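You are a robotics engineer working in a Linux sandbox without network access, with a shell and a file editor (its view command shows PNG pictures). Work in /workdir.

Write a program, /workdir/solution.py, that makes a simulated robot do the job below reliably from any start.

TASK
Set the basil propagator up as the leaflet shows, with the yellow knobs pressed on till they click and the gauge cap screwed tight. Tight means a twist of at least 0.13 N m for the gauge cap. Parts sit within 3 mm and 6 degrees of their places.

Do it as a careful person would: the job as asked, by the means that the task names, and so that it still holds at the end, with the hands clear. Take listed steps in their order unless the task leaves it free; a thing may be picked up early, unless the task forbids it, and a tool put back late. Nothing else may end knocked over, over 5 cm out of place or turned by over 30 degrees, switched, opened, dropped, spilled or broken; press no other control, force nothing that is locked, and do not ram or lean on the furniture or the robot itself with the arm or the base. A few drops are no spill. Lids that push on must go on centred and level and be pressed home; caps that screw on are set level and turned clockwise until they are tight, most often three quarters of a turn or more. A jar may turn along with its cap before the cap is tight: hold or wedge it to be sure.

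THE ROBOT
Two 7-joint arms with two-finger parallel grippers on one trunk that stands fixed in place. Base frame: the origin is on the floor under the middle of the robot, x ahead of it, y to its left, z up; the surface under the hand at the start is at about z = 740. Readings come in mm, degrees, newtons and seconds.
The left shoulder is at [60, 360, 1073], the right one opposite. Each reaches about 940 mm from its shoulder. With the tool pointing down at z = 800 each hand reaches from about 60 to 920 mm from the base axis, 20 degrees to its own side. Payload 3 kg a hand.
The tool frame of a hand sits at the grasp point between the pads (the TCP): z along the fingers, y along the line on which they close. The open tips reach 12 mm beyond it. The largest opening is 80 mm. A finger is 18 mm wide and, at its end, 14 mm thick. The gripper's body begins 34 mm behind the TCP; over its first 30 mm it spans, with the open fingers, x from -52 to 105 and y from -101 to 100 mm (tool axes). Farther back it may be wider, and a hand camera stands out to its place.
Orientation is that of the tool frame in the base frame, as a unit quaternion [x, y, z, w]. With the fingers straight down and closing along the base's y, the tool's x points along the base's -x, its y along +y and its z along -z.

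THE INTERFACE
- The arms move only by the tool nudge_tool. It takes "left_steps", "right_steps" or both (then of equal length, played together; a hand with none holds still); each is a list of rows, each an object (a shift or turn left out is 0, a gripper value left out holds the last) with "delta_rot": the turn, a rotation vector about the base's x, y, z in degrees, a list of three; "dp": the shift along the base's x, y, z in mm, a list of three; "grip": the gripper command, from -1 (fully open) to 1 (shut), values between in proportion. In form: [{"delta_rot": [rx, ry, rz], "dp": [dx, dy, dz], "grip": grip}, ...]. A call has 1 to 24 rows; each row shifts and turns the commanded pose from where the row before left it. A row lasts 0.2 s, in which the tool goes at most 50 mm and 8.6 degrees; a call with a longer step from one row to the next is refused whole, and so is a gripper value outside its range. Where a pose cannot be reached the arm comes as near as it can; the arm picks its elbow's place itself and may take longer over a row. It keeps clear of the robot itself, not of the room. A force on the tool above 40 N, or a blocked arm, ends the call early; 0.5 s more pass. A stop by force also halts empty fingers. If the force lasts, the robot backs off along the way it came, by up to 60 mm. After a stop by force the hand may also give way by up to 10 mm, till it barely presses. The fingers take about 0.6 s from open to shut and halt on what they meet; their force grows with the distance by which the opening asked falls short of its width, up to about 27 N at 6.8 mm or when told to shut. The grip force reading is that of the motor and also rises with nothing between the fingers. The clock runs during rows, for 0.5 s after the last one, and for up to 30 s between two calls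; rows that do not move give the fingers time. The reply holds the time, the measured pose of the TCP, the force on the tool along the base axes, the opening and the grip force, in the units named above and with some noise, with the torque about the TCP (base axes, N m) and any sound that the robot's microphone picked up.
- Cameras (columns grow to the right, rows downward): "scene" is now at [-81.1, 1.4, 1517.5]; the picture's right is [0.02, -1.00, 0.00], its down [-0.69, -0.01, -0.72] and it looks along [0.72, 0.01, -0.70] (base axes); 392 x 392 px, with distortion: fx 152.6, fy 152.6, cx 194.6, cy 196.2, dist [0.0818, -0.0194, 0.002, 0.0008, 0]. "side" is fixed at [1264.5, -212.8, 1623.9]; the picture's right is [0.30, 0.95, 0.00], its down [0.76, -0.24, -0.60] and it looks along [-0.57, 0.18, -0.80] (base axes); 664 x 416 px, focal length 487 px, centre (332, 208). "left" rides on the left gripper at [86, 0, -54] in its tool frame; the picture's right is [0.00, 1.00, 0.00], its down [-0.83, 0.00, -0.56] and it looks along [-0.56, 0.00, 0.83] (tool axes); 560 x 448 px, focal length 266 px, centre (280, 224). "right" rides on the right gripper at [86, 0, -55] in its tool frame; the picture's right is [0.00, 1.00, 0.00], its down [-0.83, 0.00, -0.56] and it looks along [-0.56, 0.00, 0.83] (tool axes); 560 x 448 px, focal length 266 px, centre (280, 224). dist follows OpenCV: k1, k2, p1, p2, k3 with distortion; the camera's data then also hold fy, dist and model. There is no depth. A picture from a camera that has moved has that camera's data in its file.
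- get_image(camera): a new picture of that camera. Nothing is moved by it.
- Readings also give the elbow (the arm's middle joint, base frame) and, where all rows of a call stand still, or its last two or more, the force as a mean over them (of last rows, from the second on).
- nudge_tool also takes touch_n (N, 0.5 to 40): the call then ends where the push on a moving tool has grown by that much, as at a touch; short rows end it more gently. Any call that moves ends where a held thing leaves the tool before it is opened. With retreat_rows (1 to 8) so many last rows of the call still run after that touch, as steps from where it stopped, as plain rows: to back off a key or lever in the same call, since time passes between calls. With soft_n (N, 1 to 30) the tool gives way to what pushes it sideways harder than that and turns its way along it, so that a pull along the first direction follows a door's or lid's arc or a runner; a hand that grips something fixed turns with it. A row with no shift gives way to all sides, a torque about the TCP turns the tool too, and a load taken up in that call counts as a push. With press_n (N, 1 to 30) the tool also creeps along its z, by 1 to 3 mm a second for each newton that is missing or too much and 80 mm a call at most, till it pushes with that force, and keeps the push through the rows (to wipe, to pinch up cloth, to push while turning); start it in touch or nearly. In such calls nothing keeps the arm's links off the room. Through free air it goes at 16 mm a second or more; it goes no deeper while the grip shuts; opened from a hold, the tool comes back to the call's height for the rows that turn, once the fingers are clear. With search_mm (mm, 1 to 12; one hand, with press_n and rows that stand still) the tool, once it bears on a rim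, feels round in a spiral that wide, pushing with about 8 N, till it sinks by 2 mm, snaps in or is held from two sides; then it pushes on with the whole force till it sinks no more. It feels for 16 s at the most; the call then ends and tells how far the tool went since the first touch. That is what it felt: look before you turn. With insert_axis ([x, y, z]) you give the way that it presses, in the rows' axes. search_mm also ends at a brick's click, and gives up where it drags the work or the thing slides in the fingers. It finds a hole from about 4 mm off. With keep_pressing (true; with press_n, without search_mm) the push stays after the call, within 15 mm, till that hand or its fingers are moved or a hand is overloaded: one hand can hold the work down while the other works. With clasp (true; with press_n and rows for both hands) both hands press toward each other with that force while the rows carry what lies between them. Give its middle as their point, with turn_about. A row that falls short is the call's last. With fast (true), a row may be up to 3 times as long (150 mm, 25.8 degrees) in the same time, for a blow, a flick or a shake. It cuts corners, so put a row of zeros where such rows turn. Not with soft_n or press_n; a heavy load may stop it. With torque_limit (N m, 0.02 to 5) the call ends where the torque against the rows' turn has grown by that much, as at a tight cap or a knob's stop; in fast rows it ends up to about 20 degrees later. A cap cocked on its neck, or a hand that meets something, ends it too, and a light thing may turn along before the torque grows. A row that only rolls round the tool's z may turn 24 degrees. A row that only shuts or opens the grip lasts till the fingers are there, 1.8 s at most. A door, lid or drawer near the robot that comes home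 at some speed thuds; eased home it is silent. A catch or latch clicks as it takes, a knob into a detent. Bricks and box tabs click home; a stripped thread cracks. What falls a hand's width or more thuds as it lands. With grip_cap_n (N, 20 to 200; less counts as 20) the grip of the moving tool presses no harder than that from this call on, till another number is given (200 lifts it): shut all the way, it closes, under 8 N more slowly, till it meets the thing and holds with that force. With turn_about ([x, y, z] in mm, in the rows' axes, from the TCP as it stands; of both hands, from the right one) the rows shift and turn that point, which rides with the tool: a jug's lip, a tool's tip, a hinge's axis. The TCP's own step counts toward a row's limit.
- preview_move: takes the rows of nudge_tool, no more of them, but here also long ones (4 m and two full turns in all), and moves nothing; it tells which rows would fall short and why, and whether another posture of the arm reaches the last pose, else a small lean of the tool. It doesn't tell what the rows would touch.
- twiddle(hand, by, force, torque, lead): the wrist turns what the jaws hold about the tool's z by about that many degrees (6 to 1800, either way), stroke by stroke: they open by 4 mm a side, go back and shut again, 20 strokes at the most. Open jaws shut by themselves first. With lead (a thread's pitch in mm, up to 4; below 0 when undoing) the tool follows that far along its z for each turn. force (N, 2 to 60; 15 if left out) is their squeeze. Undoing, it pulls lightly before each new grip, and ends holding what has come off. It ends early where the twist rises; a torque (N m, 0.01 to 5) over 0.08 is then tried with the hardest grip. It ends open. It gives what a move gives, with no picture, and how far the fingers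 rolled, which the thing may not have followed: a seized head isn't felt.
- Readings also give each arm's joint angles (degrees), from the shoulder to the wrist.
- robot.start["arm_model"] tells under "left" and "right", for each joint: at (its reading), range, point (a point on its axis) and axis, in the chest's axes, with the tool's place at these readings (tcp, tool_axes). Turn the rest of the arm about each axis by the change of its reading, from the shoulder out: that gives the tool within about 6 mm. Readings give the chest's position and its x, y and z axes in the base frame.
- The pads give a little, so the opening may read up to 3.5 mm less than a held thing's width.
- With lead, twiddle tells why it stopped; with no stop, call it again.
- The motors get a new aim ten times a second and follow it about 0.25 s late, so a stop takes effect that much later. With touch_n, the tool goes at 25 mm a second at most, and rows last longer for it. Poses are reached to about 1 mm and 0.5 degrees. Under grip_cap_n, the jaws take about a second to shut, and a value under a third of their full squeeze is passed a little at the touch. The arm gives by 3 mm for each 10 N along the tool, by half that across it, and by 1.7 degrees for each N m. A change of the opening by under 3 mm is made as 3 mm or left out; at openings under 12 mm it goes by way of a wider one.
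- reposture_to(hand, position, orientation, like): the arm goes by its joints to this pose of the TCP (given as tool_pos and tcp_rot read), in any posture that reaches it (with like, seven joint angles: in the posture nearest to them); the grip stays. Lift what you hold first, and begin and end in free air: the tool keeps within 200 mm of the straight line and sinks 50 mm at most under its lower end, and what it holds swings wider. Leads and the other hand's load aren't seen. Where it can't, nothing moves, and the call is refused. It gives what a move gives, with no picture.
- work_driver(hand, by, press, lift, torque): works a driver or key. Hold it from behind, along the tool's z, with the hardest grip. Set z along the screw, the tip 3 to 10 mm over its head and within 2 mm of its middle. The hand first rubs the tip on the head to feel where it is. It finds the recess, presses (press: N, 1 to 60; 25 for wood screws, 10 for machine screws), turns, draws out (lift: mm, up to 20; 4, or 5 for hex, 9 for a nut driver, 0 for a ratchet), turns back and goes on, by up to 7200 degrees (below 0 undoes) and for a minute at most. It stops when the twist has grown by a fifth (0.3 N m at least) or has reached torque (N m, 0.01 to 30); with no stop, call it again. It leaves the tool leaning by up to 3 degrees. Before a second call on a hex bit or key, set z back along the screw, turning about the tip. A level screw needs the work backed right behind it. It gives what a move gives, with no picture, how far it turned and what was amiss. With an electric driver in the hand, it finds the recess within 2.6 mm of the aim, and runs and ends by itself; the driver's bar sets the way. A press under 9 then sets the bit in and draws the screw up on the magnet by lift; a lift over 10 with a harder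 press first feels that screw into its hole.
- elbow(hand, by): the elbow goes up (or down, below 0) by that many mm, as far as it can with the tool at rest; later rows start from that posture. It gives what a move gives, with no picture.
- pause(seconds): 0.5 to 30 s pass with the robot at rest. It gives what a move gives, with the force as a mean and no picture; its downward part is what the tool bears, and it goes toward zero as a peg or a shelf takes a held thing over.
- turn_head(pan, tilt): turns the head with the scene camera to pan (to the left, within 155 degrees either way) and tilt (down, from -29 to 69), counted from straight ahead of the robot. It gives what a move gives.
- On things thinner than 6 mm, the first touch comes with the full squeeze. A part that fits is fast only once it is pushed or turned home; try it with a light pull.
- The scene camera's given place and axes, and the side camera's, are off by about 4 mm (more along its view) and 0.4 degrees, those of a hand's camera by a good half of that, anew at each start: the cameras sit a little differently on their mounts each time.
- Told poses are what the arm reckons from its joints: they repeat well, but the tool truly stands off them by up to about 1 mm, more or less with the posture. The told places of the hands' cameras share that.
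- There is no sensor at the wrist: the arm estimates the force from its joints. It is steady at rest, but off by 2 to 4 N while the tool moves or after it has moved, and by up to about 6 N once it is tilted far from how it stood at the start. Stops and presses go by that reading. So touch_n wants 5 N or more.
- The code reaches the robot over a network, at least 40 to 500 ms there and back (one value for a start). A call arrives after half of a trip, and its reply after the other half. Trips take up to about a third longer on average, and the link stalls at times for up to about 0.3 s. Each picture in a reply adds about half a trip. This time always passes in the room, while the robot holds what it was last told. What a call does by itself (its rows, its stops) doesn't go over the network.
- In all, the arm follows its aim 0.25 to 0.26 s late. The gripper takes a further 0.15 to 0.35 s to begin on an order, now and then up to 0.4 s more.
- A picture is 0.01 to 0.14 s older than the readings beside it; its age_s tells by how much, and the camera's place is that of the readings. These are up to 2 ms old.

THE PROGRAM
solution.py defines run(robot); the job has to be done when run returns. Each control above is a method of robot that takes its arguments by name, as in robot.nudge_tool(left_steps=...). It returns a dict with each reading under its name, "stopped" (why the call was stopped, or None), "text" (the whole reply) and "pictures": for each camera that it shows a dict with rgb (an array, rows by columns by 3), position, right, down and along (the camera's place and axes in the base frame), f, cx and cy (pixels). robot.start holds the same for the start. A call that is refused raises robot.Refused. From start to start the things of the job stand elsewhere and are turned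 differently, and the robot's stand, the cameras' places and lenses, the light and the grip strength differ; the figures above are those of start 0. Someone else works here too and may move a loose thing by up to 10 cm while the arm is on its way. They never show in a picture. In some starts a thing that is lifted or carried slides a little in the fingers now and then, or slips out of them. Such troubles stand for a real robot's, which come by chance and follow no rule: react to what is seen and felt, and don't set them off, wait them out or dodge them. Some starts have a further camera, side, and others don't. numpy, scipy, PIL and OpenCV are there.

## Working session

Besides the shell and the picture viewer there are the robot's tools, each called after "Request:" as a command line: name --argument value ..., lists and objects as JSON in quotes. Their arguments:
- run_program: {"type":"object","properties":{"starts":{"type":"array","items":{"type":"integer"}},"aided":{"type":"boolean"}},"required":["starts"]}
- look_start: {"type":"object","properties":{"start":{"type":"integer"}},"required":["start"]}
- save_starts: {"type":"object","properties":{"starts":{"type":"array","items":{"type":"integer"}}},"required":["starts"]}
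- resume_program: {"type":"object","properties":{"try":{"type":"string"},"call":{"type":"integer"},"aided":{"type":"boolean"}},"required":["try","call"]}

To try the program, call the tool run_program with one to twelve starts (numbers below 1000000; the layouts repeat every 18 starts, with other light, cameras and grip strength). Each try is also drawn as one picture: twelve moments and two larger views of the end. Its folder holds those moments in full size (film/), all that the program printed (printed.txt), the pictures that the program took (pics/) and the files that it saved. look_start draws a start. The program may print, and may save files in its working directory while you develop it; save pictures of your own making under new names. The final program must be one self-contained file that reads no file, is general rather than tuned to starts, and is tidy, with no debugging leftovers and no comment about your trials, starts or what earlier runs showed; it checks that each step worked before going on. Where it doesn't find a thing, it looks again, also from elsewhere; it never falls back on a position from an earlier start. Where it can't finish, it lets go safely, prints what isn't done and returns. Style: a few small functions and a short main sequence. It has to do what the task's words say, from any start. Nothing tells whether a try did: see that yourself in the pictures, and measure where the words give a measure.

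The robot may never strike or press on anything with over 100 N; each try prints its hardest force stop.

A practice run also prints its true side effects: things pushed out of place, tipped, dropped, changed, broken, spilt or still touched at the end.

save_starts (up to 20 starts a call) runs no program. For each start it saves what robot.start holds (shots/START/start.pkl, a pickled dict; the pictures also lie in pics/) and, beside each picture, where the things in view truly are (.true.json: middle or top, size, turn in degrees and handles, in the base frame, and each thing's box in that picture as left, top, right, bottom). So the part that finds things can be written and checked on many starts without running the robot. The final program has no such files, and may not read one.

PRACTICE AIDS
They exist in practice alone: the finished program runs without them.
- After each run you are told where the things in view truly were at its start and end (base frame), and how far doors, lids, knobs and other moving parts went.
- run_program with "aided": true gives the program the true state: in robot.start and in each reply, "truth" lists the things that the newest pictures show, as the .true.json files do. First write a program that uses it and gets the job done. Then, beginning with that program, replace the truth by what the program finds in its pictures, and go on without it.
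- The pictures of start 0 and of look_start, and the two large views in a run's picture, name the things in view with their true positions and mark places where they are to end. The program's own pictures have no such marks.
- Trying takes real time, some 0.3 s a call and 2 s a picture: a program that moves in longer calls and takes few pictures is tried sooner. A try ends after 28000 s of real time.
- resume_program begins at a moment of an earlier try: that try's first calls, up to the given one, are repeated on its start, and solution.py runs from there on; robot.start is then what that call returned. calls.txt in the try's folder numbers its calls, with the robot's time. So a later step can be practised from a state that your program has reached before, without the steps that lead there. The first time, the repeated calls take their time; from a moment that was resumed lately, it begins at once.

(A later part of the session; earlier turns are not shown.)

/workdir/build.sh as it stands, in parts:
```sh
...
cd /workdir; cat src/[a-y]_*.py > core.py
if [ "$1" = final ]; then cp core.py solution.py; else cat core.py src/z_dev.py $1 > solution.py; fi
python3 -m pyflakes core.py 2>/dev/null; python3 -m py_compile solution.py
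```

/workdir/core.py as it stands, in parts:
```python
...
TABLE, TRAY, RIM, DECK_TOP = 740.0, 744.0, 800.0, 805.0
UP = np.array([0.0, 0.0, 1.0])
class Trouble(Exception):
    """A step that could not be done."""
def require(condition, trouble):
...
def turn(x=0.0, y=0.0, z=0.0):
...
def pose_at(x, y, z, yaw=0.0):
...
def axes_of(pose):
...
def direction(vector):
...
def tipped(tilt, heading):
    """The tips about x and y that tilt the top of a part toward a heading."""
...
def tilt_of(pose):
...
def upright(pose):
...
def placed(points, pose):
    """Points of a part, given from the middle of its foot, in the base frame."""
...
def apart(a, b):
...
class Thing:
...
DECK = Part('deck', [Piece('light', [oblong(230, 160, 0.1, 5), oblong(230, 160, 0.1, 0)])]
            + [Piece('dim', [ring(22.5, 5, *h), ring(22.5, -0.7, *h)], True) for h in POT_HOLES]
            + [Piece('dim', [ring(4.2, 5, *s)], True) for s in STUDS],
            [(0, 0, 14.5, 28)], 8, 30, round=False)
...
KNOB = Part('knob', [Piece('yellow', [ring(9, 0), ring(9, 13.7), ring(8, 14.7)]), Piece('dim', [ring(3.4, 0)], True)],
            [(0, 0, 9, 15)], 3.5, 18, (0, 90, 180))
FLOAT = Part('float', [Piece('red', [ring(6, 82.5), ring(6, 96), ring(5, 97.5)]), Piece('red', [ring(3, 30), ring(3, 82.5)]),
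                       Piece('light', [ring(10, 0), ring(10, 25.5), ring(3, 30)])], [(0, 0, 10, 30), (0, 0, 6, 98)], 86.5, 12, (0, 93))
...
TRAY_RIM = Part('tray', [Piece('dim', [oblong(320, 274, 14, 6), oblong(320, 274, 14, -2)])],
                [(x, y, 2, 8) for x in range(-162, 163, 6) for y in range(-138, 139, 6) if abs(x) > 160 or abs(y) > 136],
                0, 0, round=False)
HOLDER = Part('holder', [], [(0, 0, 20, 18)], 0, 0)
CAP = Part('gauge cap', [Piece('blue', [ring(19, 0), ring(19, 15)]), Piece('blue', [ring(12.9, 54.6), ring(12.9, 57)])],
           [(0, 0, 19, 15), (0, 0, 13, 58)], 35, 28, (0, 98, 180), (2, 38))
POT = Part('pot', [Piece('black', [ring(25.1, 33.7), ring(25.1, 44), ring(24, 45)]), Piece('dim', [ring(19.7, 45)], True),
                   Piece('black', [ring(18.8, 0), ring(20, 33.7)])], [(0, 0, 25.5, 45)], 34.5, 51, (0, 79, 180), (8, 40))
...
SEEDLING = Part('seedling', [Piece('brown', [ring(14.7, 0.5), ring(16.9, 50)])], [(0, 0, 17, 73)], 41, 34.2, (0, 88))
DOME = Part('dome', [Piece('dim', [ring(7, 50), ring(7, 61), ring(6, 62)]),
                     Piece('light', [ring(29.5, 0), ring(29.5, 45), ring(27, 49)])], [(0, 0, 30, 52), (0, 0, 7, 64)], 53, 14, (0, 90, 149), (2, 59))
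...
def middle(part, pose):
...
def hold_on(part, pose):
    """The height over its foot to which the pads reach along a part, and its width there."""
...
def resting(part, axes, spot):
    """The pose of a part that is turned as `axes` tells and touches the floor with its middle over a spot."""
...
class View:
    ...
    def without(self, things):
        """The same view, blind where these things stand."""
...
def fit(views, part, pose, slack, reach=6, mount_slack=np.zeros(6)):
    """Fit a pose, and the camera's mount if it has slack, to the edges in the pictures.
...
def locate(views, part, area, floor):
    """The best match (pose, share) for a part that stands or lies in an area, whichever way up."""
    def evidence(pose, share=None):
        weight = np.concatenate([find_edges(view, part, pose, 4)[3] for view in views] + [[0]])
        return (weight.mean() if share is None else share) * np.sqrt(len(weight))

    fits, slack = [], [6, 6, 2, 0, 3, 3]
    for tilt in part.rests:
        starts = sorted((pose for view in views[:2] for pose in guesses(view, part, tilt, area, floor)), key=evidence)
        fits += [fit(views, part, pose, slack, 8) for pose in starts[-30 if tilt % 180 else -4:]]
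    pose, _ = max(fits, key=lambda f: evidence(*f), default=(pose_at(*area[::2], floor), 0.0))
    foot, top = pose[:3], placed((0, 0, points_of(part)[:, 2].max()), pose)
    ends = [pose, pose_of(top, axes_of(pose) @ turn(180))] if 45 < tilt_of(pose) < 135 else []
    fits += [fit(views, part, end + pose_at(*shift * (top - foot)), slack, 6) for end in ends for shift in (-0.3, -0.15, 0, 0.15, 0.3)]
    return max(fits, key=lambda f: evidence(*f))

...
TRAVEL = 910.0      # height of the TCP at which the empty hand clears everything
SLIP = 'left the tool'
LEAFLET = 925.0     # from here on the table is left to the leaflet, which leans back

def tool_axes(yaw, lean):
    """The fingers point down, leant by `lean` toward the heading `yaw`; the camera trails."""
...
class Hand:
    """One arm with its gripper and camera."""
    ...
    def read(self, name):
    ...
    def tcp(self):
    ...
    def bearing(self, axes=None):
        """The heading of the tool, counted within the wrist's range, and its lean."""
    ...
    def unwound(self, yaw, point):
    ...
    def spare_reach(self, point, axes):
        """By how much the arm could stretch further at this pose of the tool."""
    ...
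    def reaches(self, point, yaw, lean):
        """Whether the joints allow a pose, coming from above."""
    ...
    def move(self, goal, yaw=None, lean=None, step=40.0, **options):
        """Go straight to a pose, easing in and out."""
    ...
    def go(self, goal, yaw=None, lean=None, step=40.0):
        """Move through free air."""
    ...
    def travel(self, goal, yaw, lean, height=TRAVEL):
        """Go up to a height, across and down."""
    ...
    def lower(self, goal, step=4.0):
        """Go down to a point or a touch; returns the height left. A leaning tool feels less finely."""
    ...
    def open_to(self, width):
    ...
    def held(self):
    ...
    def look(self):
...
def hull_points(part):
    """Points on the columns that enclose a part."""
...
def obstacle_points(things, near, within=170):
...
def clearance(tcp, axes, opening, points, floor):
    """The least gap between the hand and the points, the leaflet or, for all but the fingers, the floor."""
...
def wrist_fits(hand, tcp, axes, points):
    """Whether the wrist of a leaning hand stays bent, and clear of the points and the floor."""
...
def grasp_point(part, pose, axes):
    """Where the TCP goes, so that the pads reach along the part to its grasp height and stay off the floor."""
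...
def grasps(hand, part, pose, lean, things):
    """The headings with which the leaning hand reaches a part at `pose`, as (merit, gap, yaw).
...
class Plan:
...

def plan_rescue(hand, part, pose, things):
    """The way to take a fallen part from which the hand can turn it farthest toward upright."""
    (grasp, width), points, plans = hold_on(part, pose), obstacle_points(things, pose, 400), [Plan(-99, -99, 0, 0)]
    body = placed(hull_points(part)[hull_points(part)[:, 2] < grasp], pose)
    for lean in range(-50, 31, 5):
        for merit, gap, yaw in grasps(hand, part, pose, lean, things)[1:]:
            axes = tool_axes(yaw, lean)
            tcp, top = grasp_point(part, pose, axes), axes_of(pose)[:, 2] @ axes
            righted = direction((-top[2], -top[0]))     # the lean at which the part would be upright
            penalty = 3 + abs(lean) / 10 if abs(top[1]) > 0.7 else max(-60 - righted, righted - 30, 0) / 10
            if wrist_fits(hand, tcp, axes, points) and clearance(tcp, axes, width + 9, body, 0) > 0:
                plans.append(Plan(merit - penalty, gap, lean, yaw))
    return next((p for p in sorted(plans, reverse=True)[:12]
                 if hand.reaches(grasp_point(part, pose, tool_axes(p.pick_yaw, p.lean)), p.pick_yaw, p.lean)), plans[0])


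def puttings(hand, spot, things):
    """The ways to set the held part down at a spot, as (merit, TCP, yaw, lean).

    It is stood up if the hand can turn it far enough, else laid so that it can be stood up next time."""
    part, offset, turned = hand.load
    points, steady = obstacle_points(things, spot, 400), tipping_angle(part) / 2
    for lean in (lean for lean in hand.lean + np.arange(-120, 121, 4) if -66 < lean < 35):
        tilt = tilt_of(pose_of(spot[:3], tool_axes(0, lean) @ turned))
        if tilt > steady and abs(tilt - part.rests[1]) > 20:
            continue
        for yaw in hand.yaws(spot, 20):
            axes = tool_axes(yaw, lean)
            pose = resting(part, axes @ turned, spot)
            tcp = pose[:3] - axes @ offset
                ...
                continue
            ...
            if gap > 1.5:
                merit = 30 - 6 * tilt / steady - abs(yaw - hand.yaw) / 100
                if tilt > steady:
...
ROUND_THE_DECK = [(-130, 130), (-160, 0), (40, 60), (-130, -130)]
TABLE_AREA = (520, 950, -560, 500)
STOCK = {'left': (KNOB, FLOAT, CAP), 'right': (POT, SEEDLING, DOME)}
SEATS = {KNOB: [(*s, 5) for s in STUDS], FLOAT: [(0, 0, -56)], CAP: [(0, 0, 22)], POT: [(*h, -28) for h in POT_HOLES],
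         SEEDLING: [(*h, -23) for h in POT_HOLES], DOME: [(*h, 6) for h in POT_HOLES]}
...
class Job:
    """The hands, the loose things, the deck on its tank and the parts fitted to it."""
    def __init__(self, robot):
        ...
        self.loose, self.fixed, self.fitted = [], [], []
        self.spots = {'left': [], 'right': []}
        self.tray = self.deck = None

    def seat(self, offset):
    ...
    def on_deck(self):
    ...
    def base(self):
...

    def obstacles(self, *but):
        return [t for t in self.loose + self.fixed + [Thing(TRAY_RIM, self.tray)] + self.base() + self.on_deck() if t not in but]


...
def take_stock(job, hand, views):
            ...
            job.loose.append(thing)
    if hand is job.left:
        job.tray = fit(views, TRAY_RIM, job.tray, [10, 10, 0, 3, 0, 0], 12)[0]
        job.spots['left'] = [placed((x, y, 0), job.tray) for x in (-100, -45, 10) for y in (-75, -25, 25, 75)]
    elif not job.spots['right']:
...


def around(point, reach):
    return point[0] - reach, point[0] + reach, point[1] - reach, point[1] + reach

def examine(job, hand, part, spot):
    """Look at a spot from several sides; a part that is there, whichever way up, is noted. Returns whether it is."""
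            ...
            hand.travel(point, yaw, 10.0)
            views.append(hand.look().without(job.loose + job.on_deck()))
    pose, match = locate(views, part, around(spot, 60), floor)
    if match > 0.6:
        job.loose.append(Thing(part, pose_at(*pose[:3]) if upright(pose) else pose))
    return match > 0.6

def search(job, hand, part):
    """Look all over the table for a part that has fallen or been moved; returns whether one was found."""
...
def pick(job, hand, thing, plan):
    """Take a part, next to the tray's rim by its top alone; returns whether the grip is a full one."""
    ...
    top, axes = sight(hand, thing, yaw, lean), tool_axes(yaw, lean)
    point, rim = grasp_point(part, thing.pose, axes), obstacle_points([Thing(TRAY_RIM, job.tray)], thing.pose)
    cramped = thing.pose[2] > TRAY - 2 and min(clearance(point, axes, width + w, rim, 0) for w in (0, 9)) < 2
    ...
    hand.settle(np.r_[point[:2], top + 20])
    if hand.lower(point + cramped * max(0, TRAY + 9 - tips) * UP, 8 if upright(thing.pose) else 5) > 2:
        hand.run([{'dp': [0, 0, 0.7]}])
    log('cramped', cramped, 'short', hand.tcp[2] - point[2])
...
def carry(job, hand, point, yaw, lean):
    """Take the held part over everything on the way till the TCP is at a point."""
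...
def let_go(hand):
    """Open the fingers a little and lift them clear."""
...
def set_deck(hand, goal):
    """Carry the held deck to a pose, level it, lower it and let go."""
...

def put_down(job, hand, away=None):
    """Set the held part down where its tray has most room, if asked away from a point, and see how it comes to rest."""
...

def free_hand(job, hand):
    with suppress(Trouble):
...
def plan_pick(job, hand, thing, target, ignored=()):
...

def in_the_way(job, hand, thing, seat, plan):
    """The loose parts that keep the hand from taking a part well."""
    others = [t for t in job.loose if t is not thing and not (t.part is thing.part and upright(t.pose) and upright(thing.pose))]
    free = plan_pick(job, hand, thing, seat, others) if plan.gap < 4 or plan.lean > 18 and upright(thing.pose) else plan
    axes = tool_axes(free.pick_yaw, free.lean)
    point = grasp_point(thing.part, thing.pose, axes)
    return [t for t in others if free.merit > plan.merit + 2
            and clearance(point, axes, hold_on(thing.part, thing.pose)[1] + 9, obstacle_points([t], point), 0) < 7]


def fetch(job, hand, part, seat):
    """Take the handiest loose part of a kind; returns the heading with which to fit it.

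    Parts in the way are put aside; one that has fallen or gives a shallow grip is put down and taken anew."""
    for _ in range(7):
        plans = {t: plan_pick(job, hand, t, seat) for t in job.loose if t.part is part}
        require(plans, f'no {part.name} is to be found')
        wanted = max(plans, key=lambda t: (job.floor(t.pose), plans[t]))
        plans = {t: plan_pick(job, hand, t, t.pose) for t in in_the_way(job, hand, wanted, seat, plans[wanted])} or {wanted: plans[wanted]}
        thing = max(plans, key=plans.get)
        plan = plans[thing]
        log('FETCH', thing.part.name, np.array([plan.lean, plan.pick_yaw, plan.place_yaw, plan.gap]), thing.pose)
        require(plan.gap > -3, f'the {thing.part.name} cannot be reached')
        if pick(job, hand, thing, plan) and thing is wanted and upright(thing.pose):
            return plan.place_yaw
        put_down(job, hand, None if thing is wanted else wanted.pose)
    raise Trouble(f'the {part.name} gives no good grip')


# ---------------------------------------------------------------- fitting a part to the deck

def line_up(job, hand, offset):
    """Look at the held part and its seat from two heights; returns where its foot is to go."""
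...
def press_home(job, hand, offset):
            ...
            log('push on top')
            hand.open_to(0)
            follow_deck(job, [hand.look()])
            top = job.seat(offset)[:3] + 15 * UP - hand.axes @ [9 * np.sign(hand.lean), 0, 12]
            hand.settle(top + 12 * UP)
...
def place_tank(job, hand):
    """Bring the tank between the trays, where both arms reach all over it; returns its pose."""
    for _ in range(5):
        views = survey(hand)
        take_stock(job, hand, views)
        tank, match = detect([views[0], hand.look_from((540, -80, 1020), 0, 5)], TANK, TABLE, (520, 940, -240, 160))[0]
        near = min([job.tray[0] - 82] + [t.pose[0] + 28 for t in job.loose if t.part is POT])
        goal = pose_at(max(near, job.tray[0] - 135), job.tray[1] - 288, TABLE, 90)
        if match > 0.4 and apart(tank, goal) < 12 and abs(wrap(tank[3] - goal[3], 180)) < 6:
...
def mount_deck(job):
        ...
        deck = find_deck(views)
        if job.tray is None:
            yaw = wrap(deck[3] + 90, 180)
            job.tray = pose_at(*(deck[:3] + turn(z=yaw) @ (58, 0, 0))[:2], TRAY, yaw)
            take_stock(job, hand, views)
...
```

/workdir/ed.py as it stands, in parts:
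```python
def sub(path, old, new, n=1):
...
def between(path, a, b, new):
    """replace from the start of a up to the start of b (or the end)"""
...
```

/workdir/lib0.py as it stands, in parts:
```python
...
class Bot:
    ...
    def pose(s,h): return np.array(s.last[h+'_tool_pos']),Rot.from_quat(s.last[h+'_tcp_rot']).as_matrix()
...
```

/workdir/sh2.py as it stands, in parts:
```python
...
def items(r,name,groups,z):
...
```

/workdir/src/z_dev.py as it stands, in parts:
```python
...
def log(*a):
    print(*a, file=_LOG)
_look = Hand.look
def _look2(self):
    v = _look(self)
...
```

View /workdir/v/m.png

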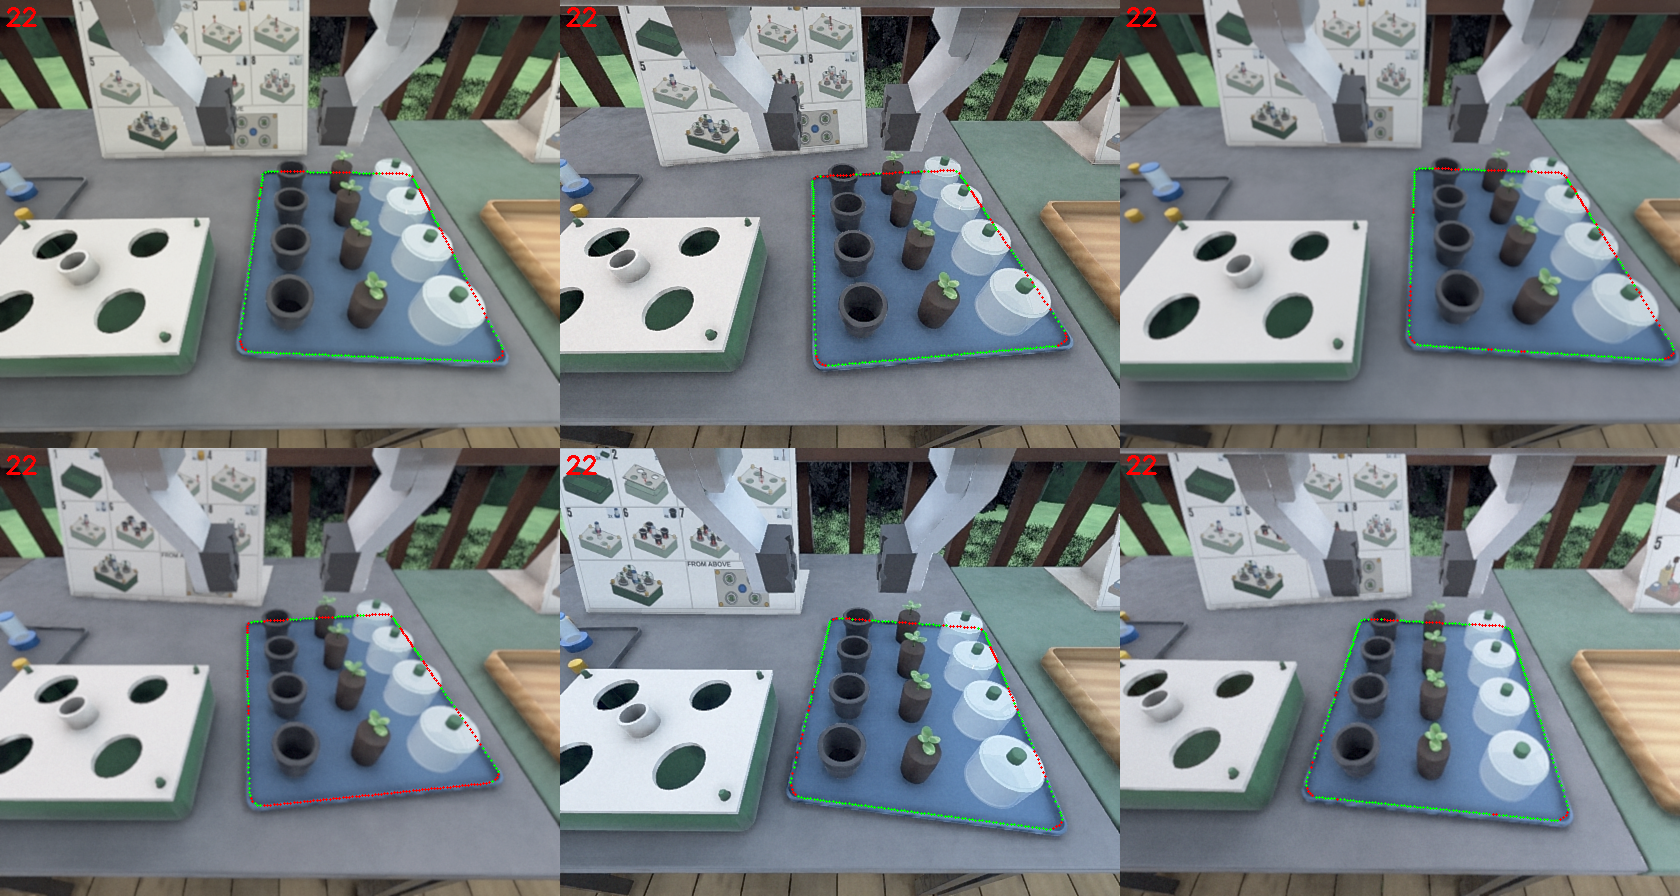

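```bash
cd /workdir; python3 - <<'E'
from ed import *
sub('c_see.py',"    pose, _ = max(fits, key=lambda f: evidence(*f), default=(pose_at(*area[::2], floor), 0.0))\n","    pose, _ = max(fits, key=lambda f: evidence(*f))\n")
sub('c_see.py',"    fits, slack = [], [6, 6, 2, 0, 3, 3]\n","    fits, slack = [(pose_at(*area[::2], floor), 0.0)], [6, 6, 2, 0, 3, 3]\n")
between('d_hand.py','def plan_rescue(','def puttings(','''def rescues(hand, part, pose, things):
    """The ways to take a fallen part, the better the farther the hand can then turn it toward upright."""
    points = obstacle_points(things, pose, 400)
    for lean in range(-50, 31, 5):
        for merit, gap, yaw in grasps(hand, part, pose, lean, things):
            axes = tool_axes(yaw, lean)
            top = axes_of(pose)[:, 2] @ axes
            righted = direction((-top[2], -top[0]))     # the lean at which the part would be upright
            penalty = 3 + abs(lean) / 10 if abs(top[1]) > 0.7 else max(-60 - righted, righted - 30, 0) / 10
            over_it = top[2] > (0.9 if tilt_of(pose) > 120 else 0.3 if part is KNOB else 0.05) and tilt_of(pose) < 120
            if gap > 1 and merit - penalty > -8 and not over_it and wrist_fits(hand, grasp_point(part, pose, axes), axes, points):
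                yield Plan(merit - penalty, gap, lean, yaw)


def plan_rescue(hand, part, pose, things):
    plans = sorted(rescues(hand, part, pose, things), reverse=True)[:12]
    return next((p for p in plans if hand.reaches(grasp_point(part, pose, tool_axes(p.pick_yaw, p.lean)), p.pick_yaw, p.lean)),
                Plan(-99, -99, 0, 0))


def shoves(hand, thing, way, things):
    """The strokes with which the shut fingers push a part along a way, as (merit, start, shift, yaw, lean)."""
    centre, across = middle(thing.part, thing.pose), np.cross(UP, way)
    body, points = placed(hull_points(thing.part), thing.pose), obstacle_points(things, centre, 400)
    ahead = (points - centre)[np.abs((points - centre) @ across) < 0.6 * ((body - centre) @ across).max()] @ way
    shift = way * min(100, ahead[ahead > 0].min(initial=200) - ((body - centre) @ way).max() - 15)
    if shift @ way < 30 or centre[0] + shift[0] < TABLE_AREA[0] + 50:
        return
    after = max(rescues(hand, thing.part, thing.pose + pose_at(*shift), things), default=Plan(-9, 0, 0, 0))
    for yaw, lean in product(hand.unwound(direction(way) + np.arange(0, 360, 30), centre), (-20, 0, 15, 30)):
        axes = tool_axes(yaw, lean)
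        tips = centre + way * (((body - centre) @ way).min() - 17)
        start = np.r_[tips[:2], max(TRAY + 10.5, centre[2] - 8) + 9 * abs(axes[2, 0])] - 12 * axes[:, 2]
        stops = [start + share * (shift + 7 * way) for share in (0, 0.5, 1)]
        if all(hand.spare_reach(tcp, axes) > 0 and wrist_fits(hand, tcp, axes, points) for tcp in stops):
            gap = min(clearance(tcp, axes, 0, points[points[:, 2] > TRAY + 9], TRAY + 8) for tcp in stops)
            if gap > 2 and clearance(start, axes, 0, body, 0) > 1:
                yield after.merit + min(gap, 8) / 2 - 3 * abs(way @ axes[:, 1]) - abs(lean) / 30, start, shift + 7 * way, yaw, lean


''')
sub('d_hand.py',"            over_it = top[2] > (0.9 if tilt_of(pose) > 120 else 0.3 if part is KNOB else 0.05) and tilt_of(pose) < 120\n            if gap > 1 and merit - penalty > -8 and not over_it and","            over_it = top[2] > 0.05 and tilt_of(pose) < 120\n            if gap > 1 and not over_it and")
sub('d_hand.py',"merit = 30 - 6 * tilt / steady","merit = 30 - 10 * tilt / steady")
sub('d_hand.py',"LEAFLET = 925.0 ","TABLE_AREA = (520, 950, -560, 500)\nLEAFLET = 925.0 ")
sub('e_job.py',"TABLE_AREA = (520, 950, -560, 500)\n","")
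# trays
sub('e_job.py',"""        self.spots = {'left': [], 'right': []}
        self.tray = self.deck = None
""","""        self.trays, self.deck = {}, None
""")
sub('e_job.py',"""    def obstacles(self, *but):
        return [t for t in self.loose + self.fixed + [Thing(TRAY_RIM, self.tray)] + self.base()""","""    def rims(self):
        return [Thing(TRAY_RIM, pose) for pose in self.trays.values()]

    def obstacles(self, *but):
        return [t for t in self.loose + self.fixed + self.rims() + self.base()""")
between('e_job.py',"    if hand is job.left:\n        job.tray = fit","def around(","""    if hand.side not in job.trays:
        spots = [t.pose[:2] for t in job.loose if t.part in parts]
        require(spots, f'no parts are to be seen on the {hand.side}')
        job.trays[hand.side] = fit(views, TRAY_RIM, pose_at(*np.mean(spots, axis=0), TRAY), [20, 20, 0, 5, 0, 0], 20)[0]
    job.trays[hand.side] = fit(views, TRAY_RIM, job.trays[hand.side], [10, 10, 0, 3, 0, 0], 12)[0]


""")
sub('e_job.py',"obstacle_points([Thing(TRAY_RIM, job.tray)], thing.pose)","obstacle_points(job.rims(), thing.pose)")
sub('e_job.py',"views.append(hand.look().without(job.loose + job.on_deck()))","views.append(hand.look().without(job.loose + job.on_deck() + job.base() * (floor == TRAY)))")
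sub('e_job.py',"match > 0.6:","match > 0.5:"); sub('e_job.py',"return match > 0.6","return match > 0.5")
sub('e_job.py',"""    if hand.lower(point + cramped * max(0, TRAY + 9 - tips) * UP, 8 if upright(thing.pose) else 5) > 2:
""","""    short = hand.lower(point + cramped * max(0, TRAY + 9 - tips) * UP, 8 if upright(thing.pose) else 5)
    require(short < 9, f'the fingers do not get round the {part.name}')
    if short > 2:
""")
between('e_job.py',"def put_down(","def free_hand(",'''def put_down(job, hand, keep_free=None):
    """Set the held part down where its tray has most room, and see how it comes to rest.

    `keep_free` is the (TCP, axes, opening) of a grasp that it must not block."""
    part, tray, things, options = hand.held.part, job.trays[hand.side], job.obstacles(), []
    if part is DECK:
        return set_deck(hand, pose_at(*placed((-58, 0, 0), tray), tray[3] + 90))
    for spot in placed(list(product((-112, -60, 0, 55, 110), (-80, -27, 27, 80), [0])), tray):
        near = obstacle_points([t for t in things if t.part is not TRAY_RIM], spot)
        room = np.linalg.norm(near[:, :2] - spot[:2], axis=1).min(initial=130)
        if room > 38 and (keep_free is None or clearance(*keep_free, hull_points(part) + spot, 0) > 15):
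            bonus = room / 20 - apart(spot, hand.shoulder) / 80
            options += [(merit + bonus, *way, spot) for merit, *way in puttings(hand, spot, things)]
    options.sort(key=lambda option: -option[0])
    best = next((option for option in options[:30] if hand.reaches(*option[1:4])), None)
    require(best, f'there is no room to put the {part.name} down')
    merit, point, yaw, lean, spot = best
    log('PUT', round(merit, 1), point, yaw, lean, spot)
    carry(job, hand, point + 25 * UP, yaw, lean)
    log('held at', hand.held.pose, tilt_of(hand.held.pose), 'short', hand.lower(point - 0.5 * UP))
    let_go(hand)
    return examine(job, hand, part, spot) or search(job, hand, part)


def shove(job, hand, thing):
    """Push a part that the fingers cannot get round to where they can, and see how it comes to rest."""
    tray, centre = job.trays[hand.side], middle(thing.part, thing.pose)
    job.loose.remove(thing)
    options = [option for heading in range(0, 360, 30) for option in shoves(hand, thing, turn(z=tray[3] + heading)[:, 0], job.obstacles())]
    options.sort(key=lambda option: apart(centre + option[2], tray) / 40 - option[0])
    best = next((option for option in options[:30] if hand.reaches(option[1], *option[3:])), None)
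    require(best and job.floor(centre) == TRAY, f'the {thing.part.name} cannot be reached')
    merit, start, shift, yaw, lean = best
    log('SHOVE', round(merit, 1), start, shift, yaw, lean)
    hand.open_to(0)
    hand.travel(start + 70 * UP, yaw, lean)
    require(hand.lower(start, 8) < 5, f'the fingers do not get behind the {thing.part.name}')
    hand.move(hand.tcp + shift, step=5, touch_n=9)
    hand.go(hand.tcp - 4 * shift / np.linalg.norm(shift))
    hand.open_to(0)
    hand.go(np.r_[hand.tcp[:2], TRAVEL])
    hand.open_to(60)
    return examine(job, hand, thing.part, centre + shift) or search(job, hand, thing.part)


''')
sub('e_job.py',"    hand.open_to(0)\n    hand.go(np.r_[hand.tcp[:2], TRAVEL])\n","    hand.go(np.r_[hand.tcp[:2], TRAVEL])\n")
between('e_job.py',"def in_the_way(","# ---------------------------------------------------------------- fitting a part",'''def in_the_way(job, hand, thing, seat, plan):
    """The loose parts that keep the hand from taking a part well, and the grasp (TCP, axes, opening) that they block."""
    others = [t for t in job.loose if t is not thing and not (t.part is thing.part and upright(t.pose) and upright(thing.pose))]
    free = plan_pick(job, hand, thing, seat, others) if plan.gap < 4 or plan.lean > 18 and upright(thing.pose) else plan
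    axes = tool_axes(free.pick_yaw, free.lean)
    grasp = grasp_point(thing.part, thing.pose, axes), axes, hold_on(thing.part, thing.pose)[1] + 9
    return [t for t in others if free.merit > plan.merit + 2 and clearance(*grasp, obstacle_points([t], grasp[0]), 0) < 7], grasp


def fetch(job, hand, part, seat):
    """Take the handiest loose part of a kind; returns the heading with which to fit it.

    Parts in the way are put aside; one that has fallen or gives a shallow grip is put down and taken anew."""
    for _ in range(8):
        plans = {t: plan_pick(job, hand, t, seat) for t in job.loose if t.part is part}
        require(plans, f'no {part.name} is to be found')
        wanted = max(plans, key=lambda t: (job.floor(t.pose), plans[t]))
        others, grasp = in_the_way(job, hand, wanted, seat, plans[wanted])
        plans = {t: plan_pick(job, hand, t, t.pose) for t in others} or {wanted: plans[wanted]}
        thing = max(plans, key=plans.get)
        plan = plans[thing]
        log('FETCH', thing.part.name, np.array([plan.lean, plan.pick_yaw, plan.place_yaw, plan.gap]), thing.pose, dump(job, hand))
        if plan.gap < -3:
            shove(job, hand, thing)
        elif pick(job, hand, thing, plan) and thing is wanted and upright(thing.pose):
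            return plan.place_yaw
        else:
            put_down(job, hand, None if thing is wanted else grasp)
    raise Trouble(f'the {part.name} gives no good grip')


''')
sub('f_steps.py','''        near = min([job.tray[0] - 82] + [t.pose[0] + 28 for t in job.loose if t.part is POT])
        goal = pose_at(max(near, job.tray[0] - 135), job.tray[1] - 288, TABLE, 90)''','''        near = min([tray[0] - 82] + [t.pose[0] + 28 for t in job.loose if t.part is POT])
        goal = pose_at(max(near, tray[0] - 135), tray[1] - 288, TABLE, 90)''')
sub('f_steps.py','''returns its pose."""
    for _ in range(5):''','''returns its pose."""
    tray = job.trays['left']
    for _ in range(5):''')
sub('f_steps.py',"if job.tray is None:","if not job.trays:")
sub('f_steps.py',"job.tray = pose_at(","job.trays['left'] = pose_at(")
s=open('src/z_dev.py').read()
s=s.replace("_look = Hand.look\n",'''_D = [0]
def dump(job, hand):
    _D[0] += 1
    _pk.dump(dict(loose=[(t.part.name, t.pose) for t in job.loose], fixed=[t.pose for t in job.fixed], fitted=[(p.name, o) for p, o in job.fitted], deck=job.deck,
                  trays=job.trays, side=hand.side, reading={k: v for k, v in hand.reading.items() if k.startswith(('left_', 'right_'))}), open(f'job{_D[0]:03d}.pkl', 'wb'))
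    return f'job{_D[0]:03d}'
_look = Hand.look
''',1)
open('src/z_dev.py','w').write(s)
E
./build.sh; grep -n "job.tray\b\|spots\b" src/*.py | cut -c1-140
cat > tq.py <<'E'
import pickle, glob, core, time, sys
from core import *
np.set_printoptions(precision=1,suppress=True,linewidth=170)
core.log=lambda *a: None
core.dump=lambda *a: None
class Fake:
    def __init__(s): s.start=pickle.load(open(sorted(glob.glob('shots/*/start.pkl'))[0],'rb'))
    def preview_move(s,**k): return {'text':'every row is in reach'}
NAMES={p.name:p for p in (KNOB,FLOAT,CAP,POT,SEEDLING,DOME)}
def load(run,n):
    d=pickle.load(open(glob.glob(f'runs/{run}*/job{n:03d}.pkl')[0],'rb')); job=Job(Fake())
    job.loose=[Thing(NAMES[k],p) for k,p in d['loose']]; job.fixed=[Thing(HOLDER,p) for p in d['fixed']]; job.fitted=[(NAMES[k],o) for k,o in d['fitted']]
    job.deck,job.trays=d['deck'],d['trays']; hand=getattr(job,d['side']); hand.reading=d['reading']; hand.yaw,hand.lean=hand.bearing()
    return job,hand
def scene(deck_y=-43, x0=735, fitted=(KNOB,CAP,POT)):
    job=Job(Fake()); job.deck=pose_at(x0-98,deck_y,RIM,90); job.trays={'left':pose_at(x0-15,deck_y+288,TRAY,0),'right':pose_at(x0,deck_y-305,TRAY,0)}
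    job.fitted=[(p,o) for p in fitted for o in SEATS[p]]
    return job
def lying(part,x,y,heading,tilt=None,floor=TRAY):
    return Thing(part,resting(part,turn(*tipped(tilt or part.rests[1],heading)),np.array([x,y,floor])))
def best_shove(job,hand,thing):
    tray, centre = job.trays[hand.side], middle(thing.part, thing.pose)
    options = [option for heading in range(0, 360, 30) for option in shoves(hand, thing, turn(z=tray[3] + heading)[:, 0], job.obstacles(thing))]
    options.sort(key=lambda option: apart(centre + option[2], tray) / 40 - option[0])
    return options[0] if options else None
if __name__=='__main__':
    for part,x,y,h,tilt,floor in [(DOME,779,-301,180,147,TRAY),(DOME,640,-246,180,147,TRAY),(DOME,860,-249,-90,90,TRAY),(DOME,640,-243,0,90,TRAY),(SEEDLING,600,-229,180,None,TRAY),(SEEDLING,640,-229,0,None,TRAY),
            (SEEDLING,877,-350,90,None,TRAY),(SEEDLING,860,-350,0,None,TRAY),(SEEDLING,860,-350,180,None,TRAY),(SEEDLING,592,-300,90,None,TRAY),(SEEDLING,650,-190,0,None,TABLE),(POT,740,-144,90,None,TABLE),(SEEDLING,700,-380,0,None,TRAY)]:
        job=scene(); hand=job.right; t=lying(part,x,y,h,tilt,floor); job.loose=[t]
        if part is SEEDLING: job.loose+=[Thing(DOME,pose_at(*placed((dx,-83,0),job.trays['right']))) for dx in (-117,-39,39,117)]
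        t0=time.time(); plan=plan_pick(job,hand,t,job.deck); oth,_=in_the_way(job,hand,t,job.deck,plan)
        s=best_shove(job,hand,t) if plan.gap<-3 and not oth else ''
        print(part.name,x,y,h,np.array([plan.merit,plan.gap,plan.lean,plan.pick_yaw]),len(oth),s and (round(s[0],1),s[1],s[2],round(s[3]),s[4]),f'{time.time()-t0:.0f}s')
E
python3 tq.py
```

```text
src/c_see.py:163:    spots = sorted(zip(*np.nonzero(peaks)), key=lambda spot: -best[spot])[:count]
src/c_see.py:164:    return [pose_at(xs[c], ys[r], z, yaws[score[:, r, c].argmax()]) for r, c in spots]
src/e_job.py:60:        spots = [t.pose[:2] for t in job.loose if t.part in parts]
src/e_job.py:61:        require(spots, f'no parts are to be seen on the {hand.side}')
src/e_job.py:62:        job.trays[hand.side] = fit(views, TRAY_RIM, pose_at(*np.mean(spots, axis=0), TRAY), [20, 20, 0, 5, 0, 0], 20)[0]
dome 779 -301 180 [ 3.3 27.6 30.  -0. ] 0  0s
dome 640 -246 180 [ 1.3  7.7 20.   0. ] 0  0s
dome 860 -249 -90 [-99 -99   0   0] 0 (np.float64(-8.6), array([ 854.8, -198. ,  780.4]), array([  -0., -107.,    0.]), -30, 30) 0s
dome 640 -243 0 [ -1.6   3.7   0.  180. ] 0  0s
seedling 600 -229 180 [-99 -99   0   0] 0 (np.float64(9.6), array([ 541.9, -198.6,  768.4]), array([ 92.7, -53.5,   0. ]), 90, 15) 2s
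seedling 640 -229 0 [-99 -99   0   0] 0 (np.float64(2.2), array([ 640. , -195. ,  766.5]), array([  -0., -107.,    0.]), 90, 0) 2s
seedling 877 -350 90 [-99 -99   0   0] 0 None 0s
seedling 860 -350 0 [-99 -99   0   0] 0 None 0s
seedling 860 -350 180 [-99 -99   0   0] 2  0s
seedling 592 -300 90 [  1.4  13.1 -40.   90. ] 0  0s
seedling 650 -190 0 [-99 -99   0   0] 0 (np.float64(0.9), array([ 607.4, -194.1,  768.9]), array([107.,   0.,   0.]), -90, -20) 1s
pot 740 -144 90 [-99 -99   0   0] 0 None 2s
seedling 700 -380 0 [-99 -99   0   0] 2  0s
```

```bash
cd /workdir; ls; ls src x; wc -l src/*; cat build.sh
```

```text
__pycache__
build.sh
caltest.py
core.py
core_016.py
dv.py
ed.py
ev.py
last.py
lg.sh
lg2.sh
lib0.py
meas.py
mont.py
pics
pt.py
runs
sg.py
sh2.py
shape.py
shots
solution.py
src
src_016
src_019
src_023
src_027
src_old
st.py
start0
summ.py
t_deck.py
t_ex.py
t_loc.py
t_rt.py
t_se.py
t_sh.py
t_thr.py
t_tray.py
t_zoom.py
tp.py
tp2.py
tq.py
tv.py
v
x
zoom.py
src:
a_head.py
b_parts.py
c_see.py
d_hand.py
e_job.py
f_steps.py
z_dev.py

x:
e1.py
e10.py
e11.py
e2.py
e3.py
e4.py
e5.py
e6.py
e7.py
e8.py
e9.py
   79 src/a_head.py
  112 src/b_parts.py
  205 src/c_see.py
  366 src/d_hand.py
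  463 src/e_job.py
  142 src/f_steps.py
   81 src/z_dev.py
 1448 total
#!/bin/sh
cd /workdir; cat src/[a-y]_*.py > core.py
if [ "$1" = final ]; then cp core.py solution.py; else cat core.py src/z_dev.py $1 > solution.py; fi
python3 -m pyflakes core.py 2>/dev/null; python3 -m py_compile solution.py
```

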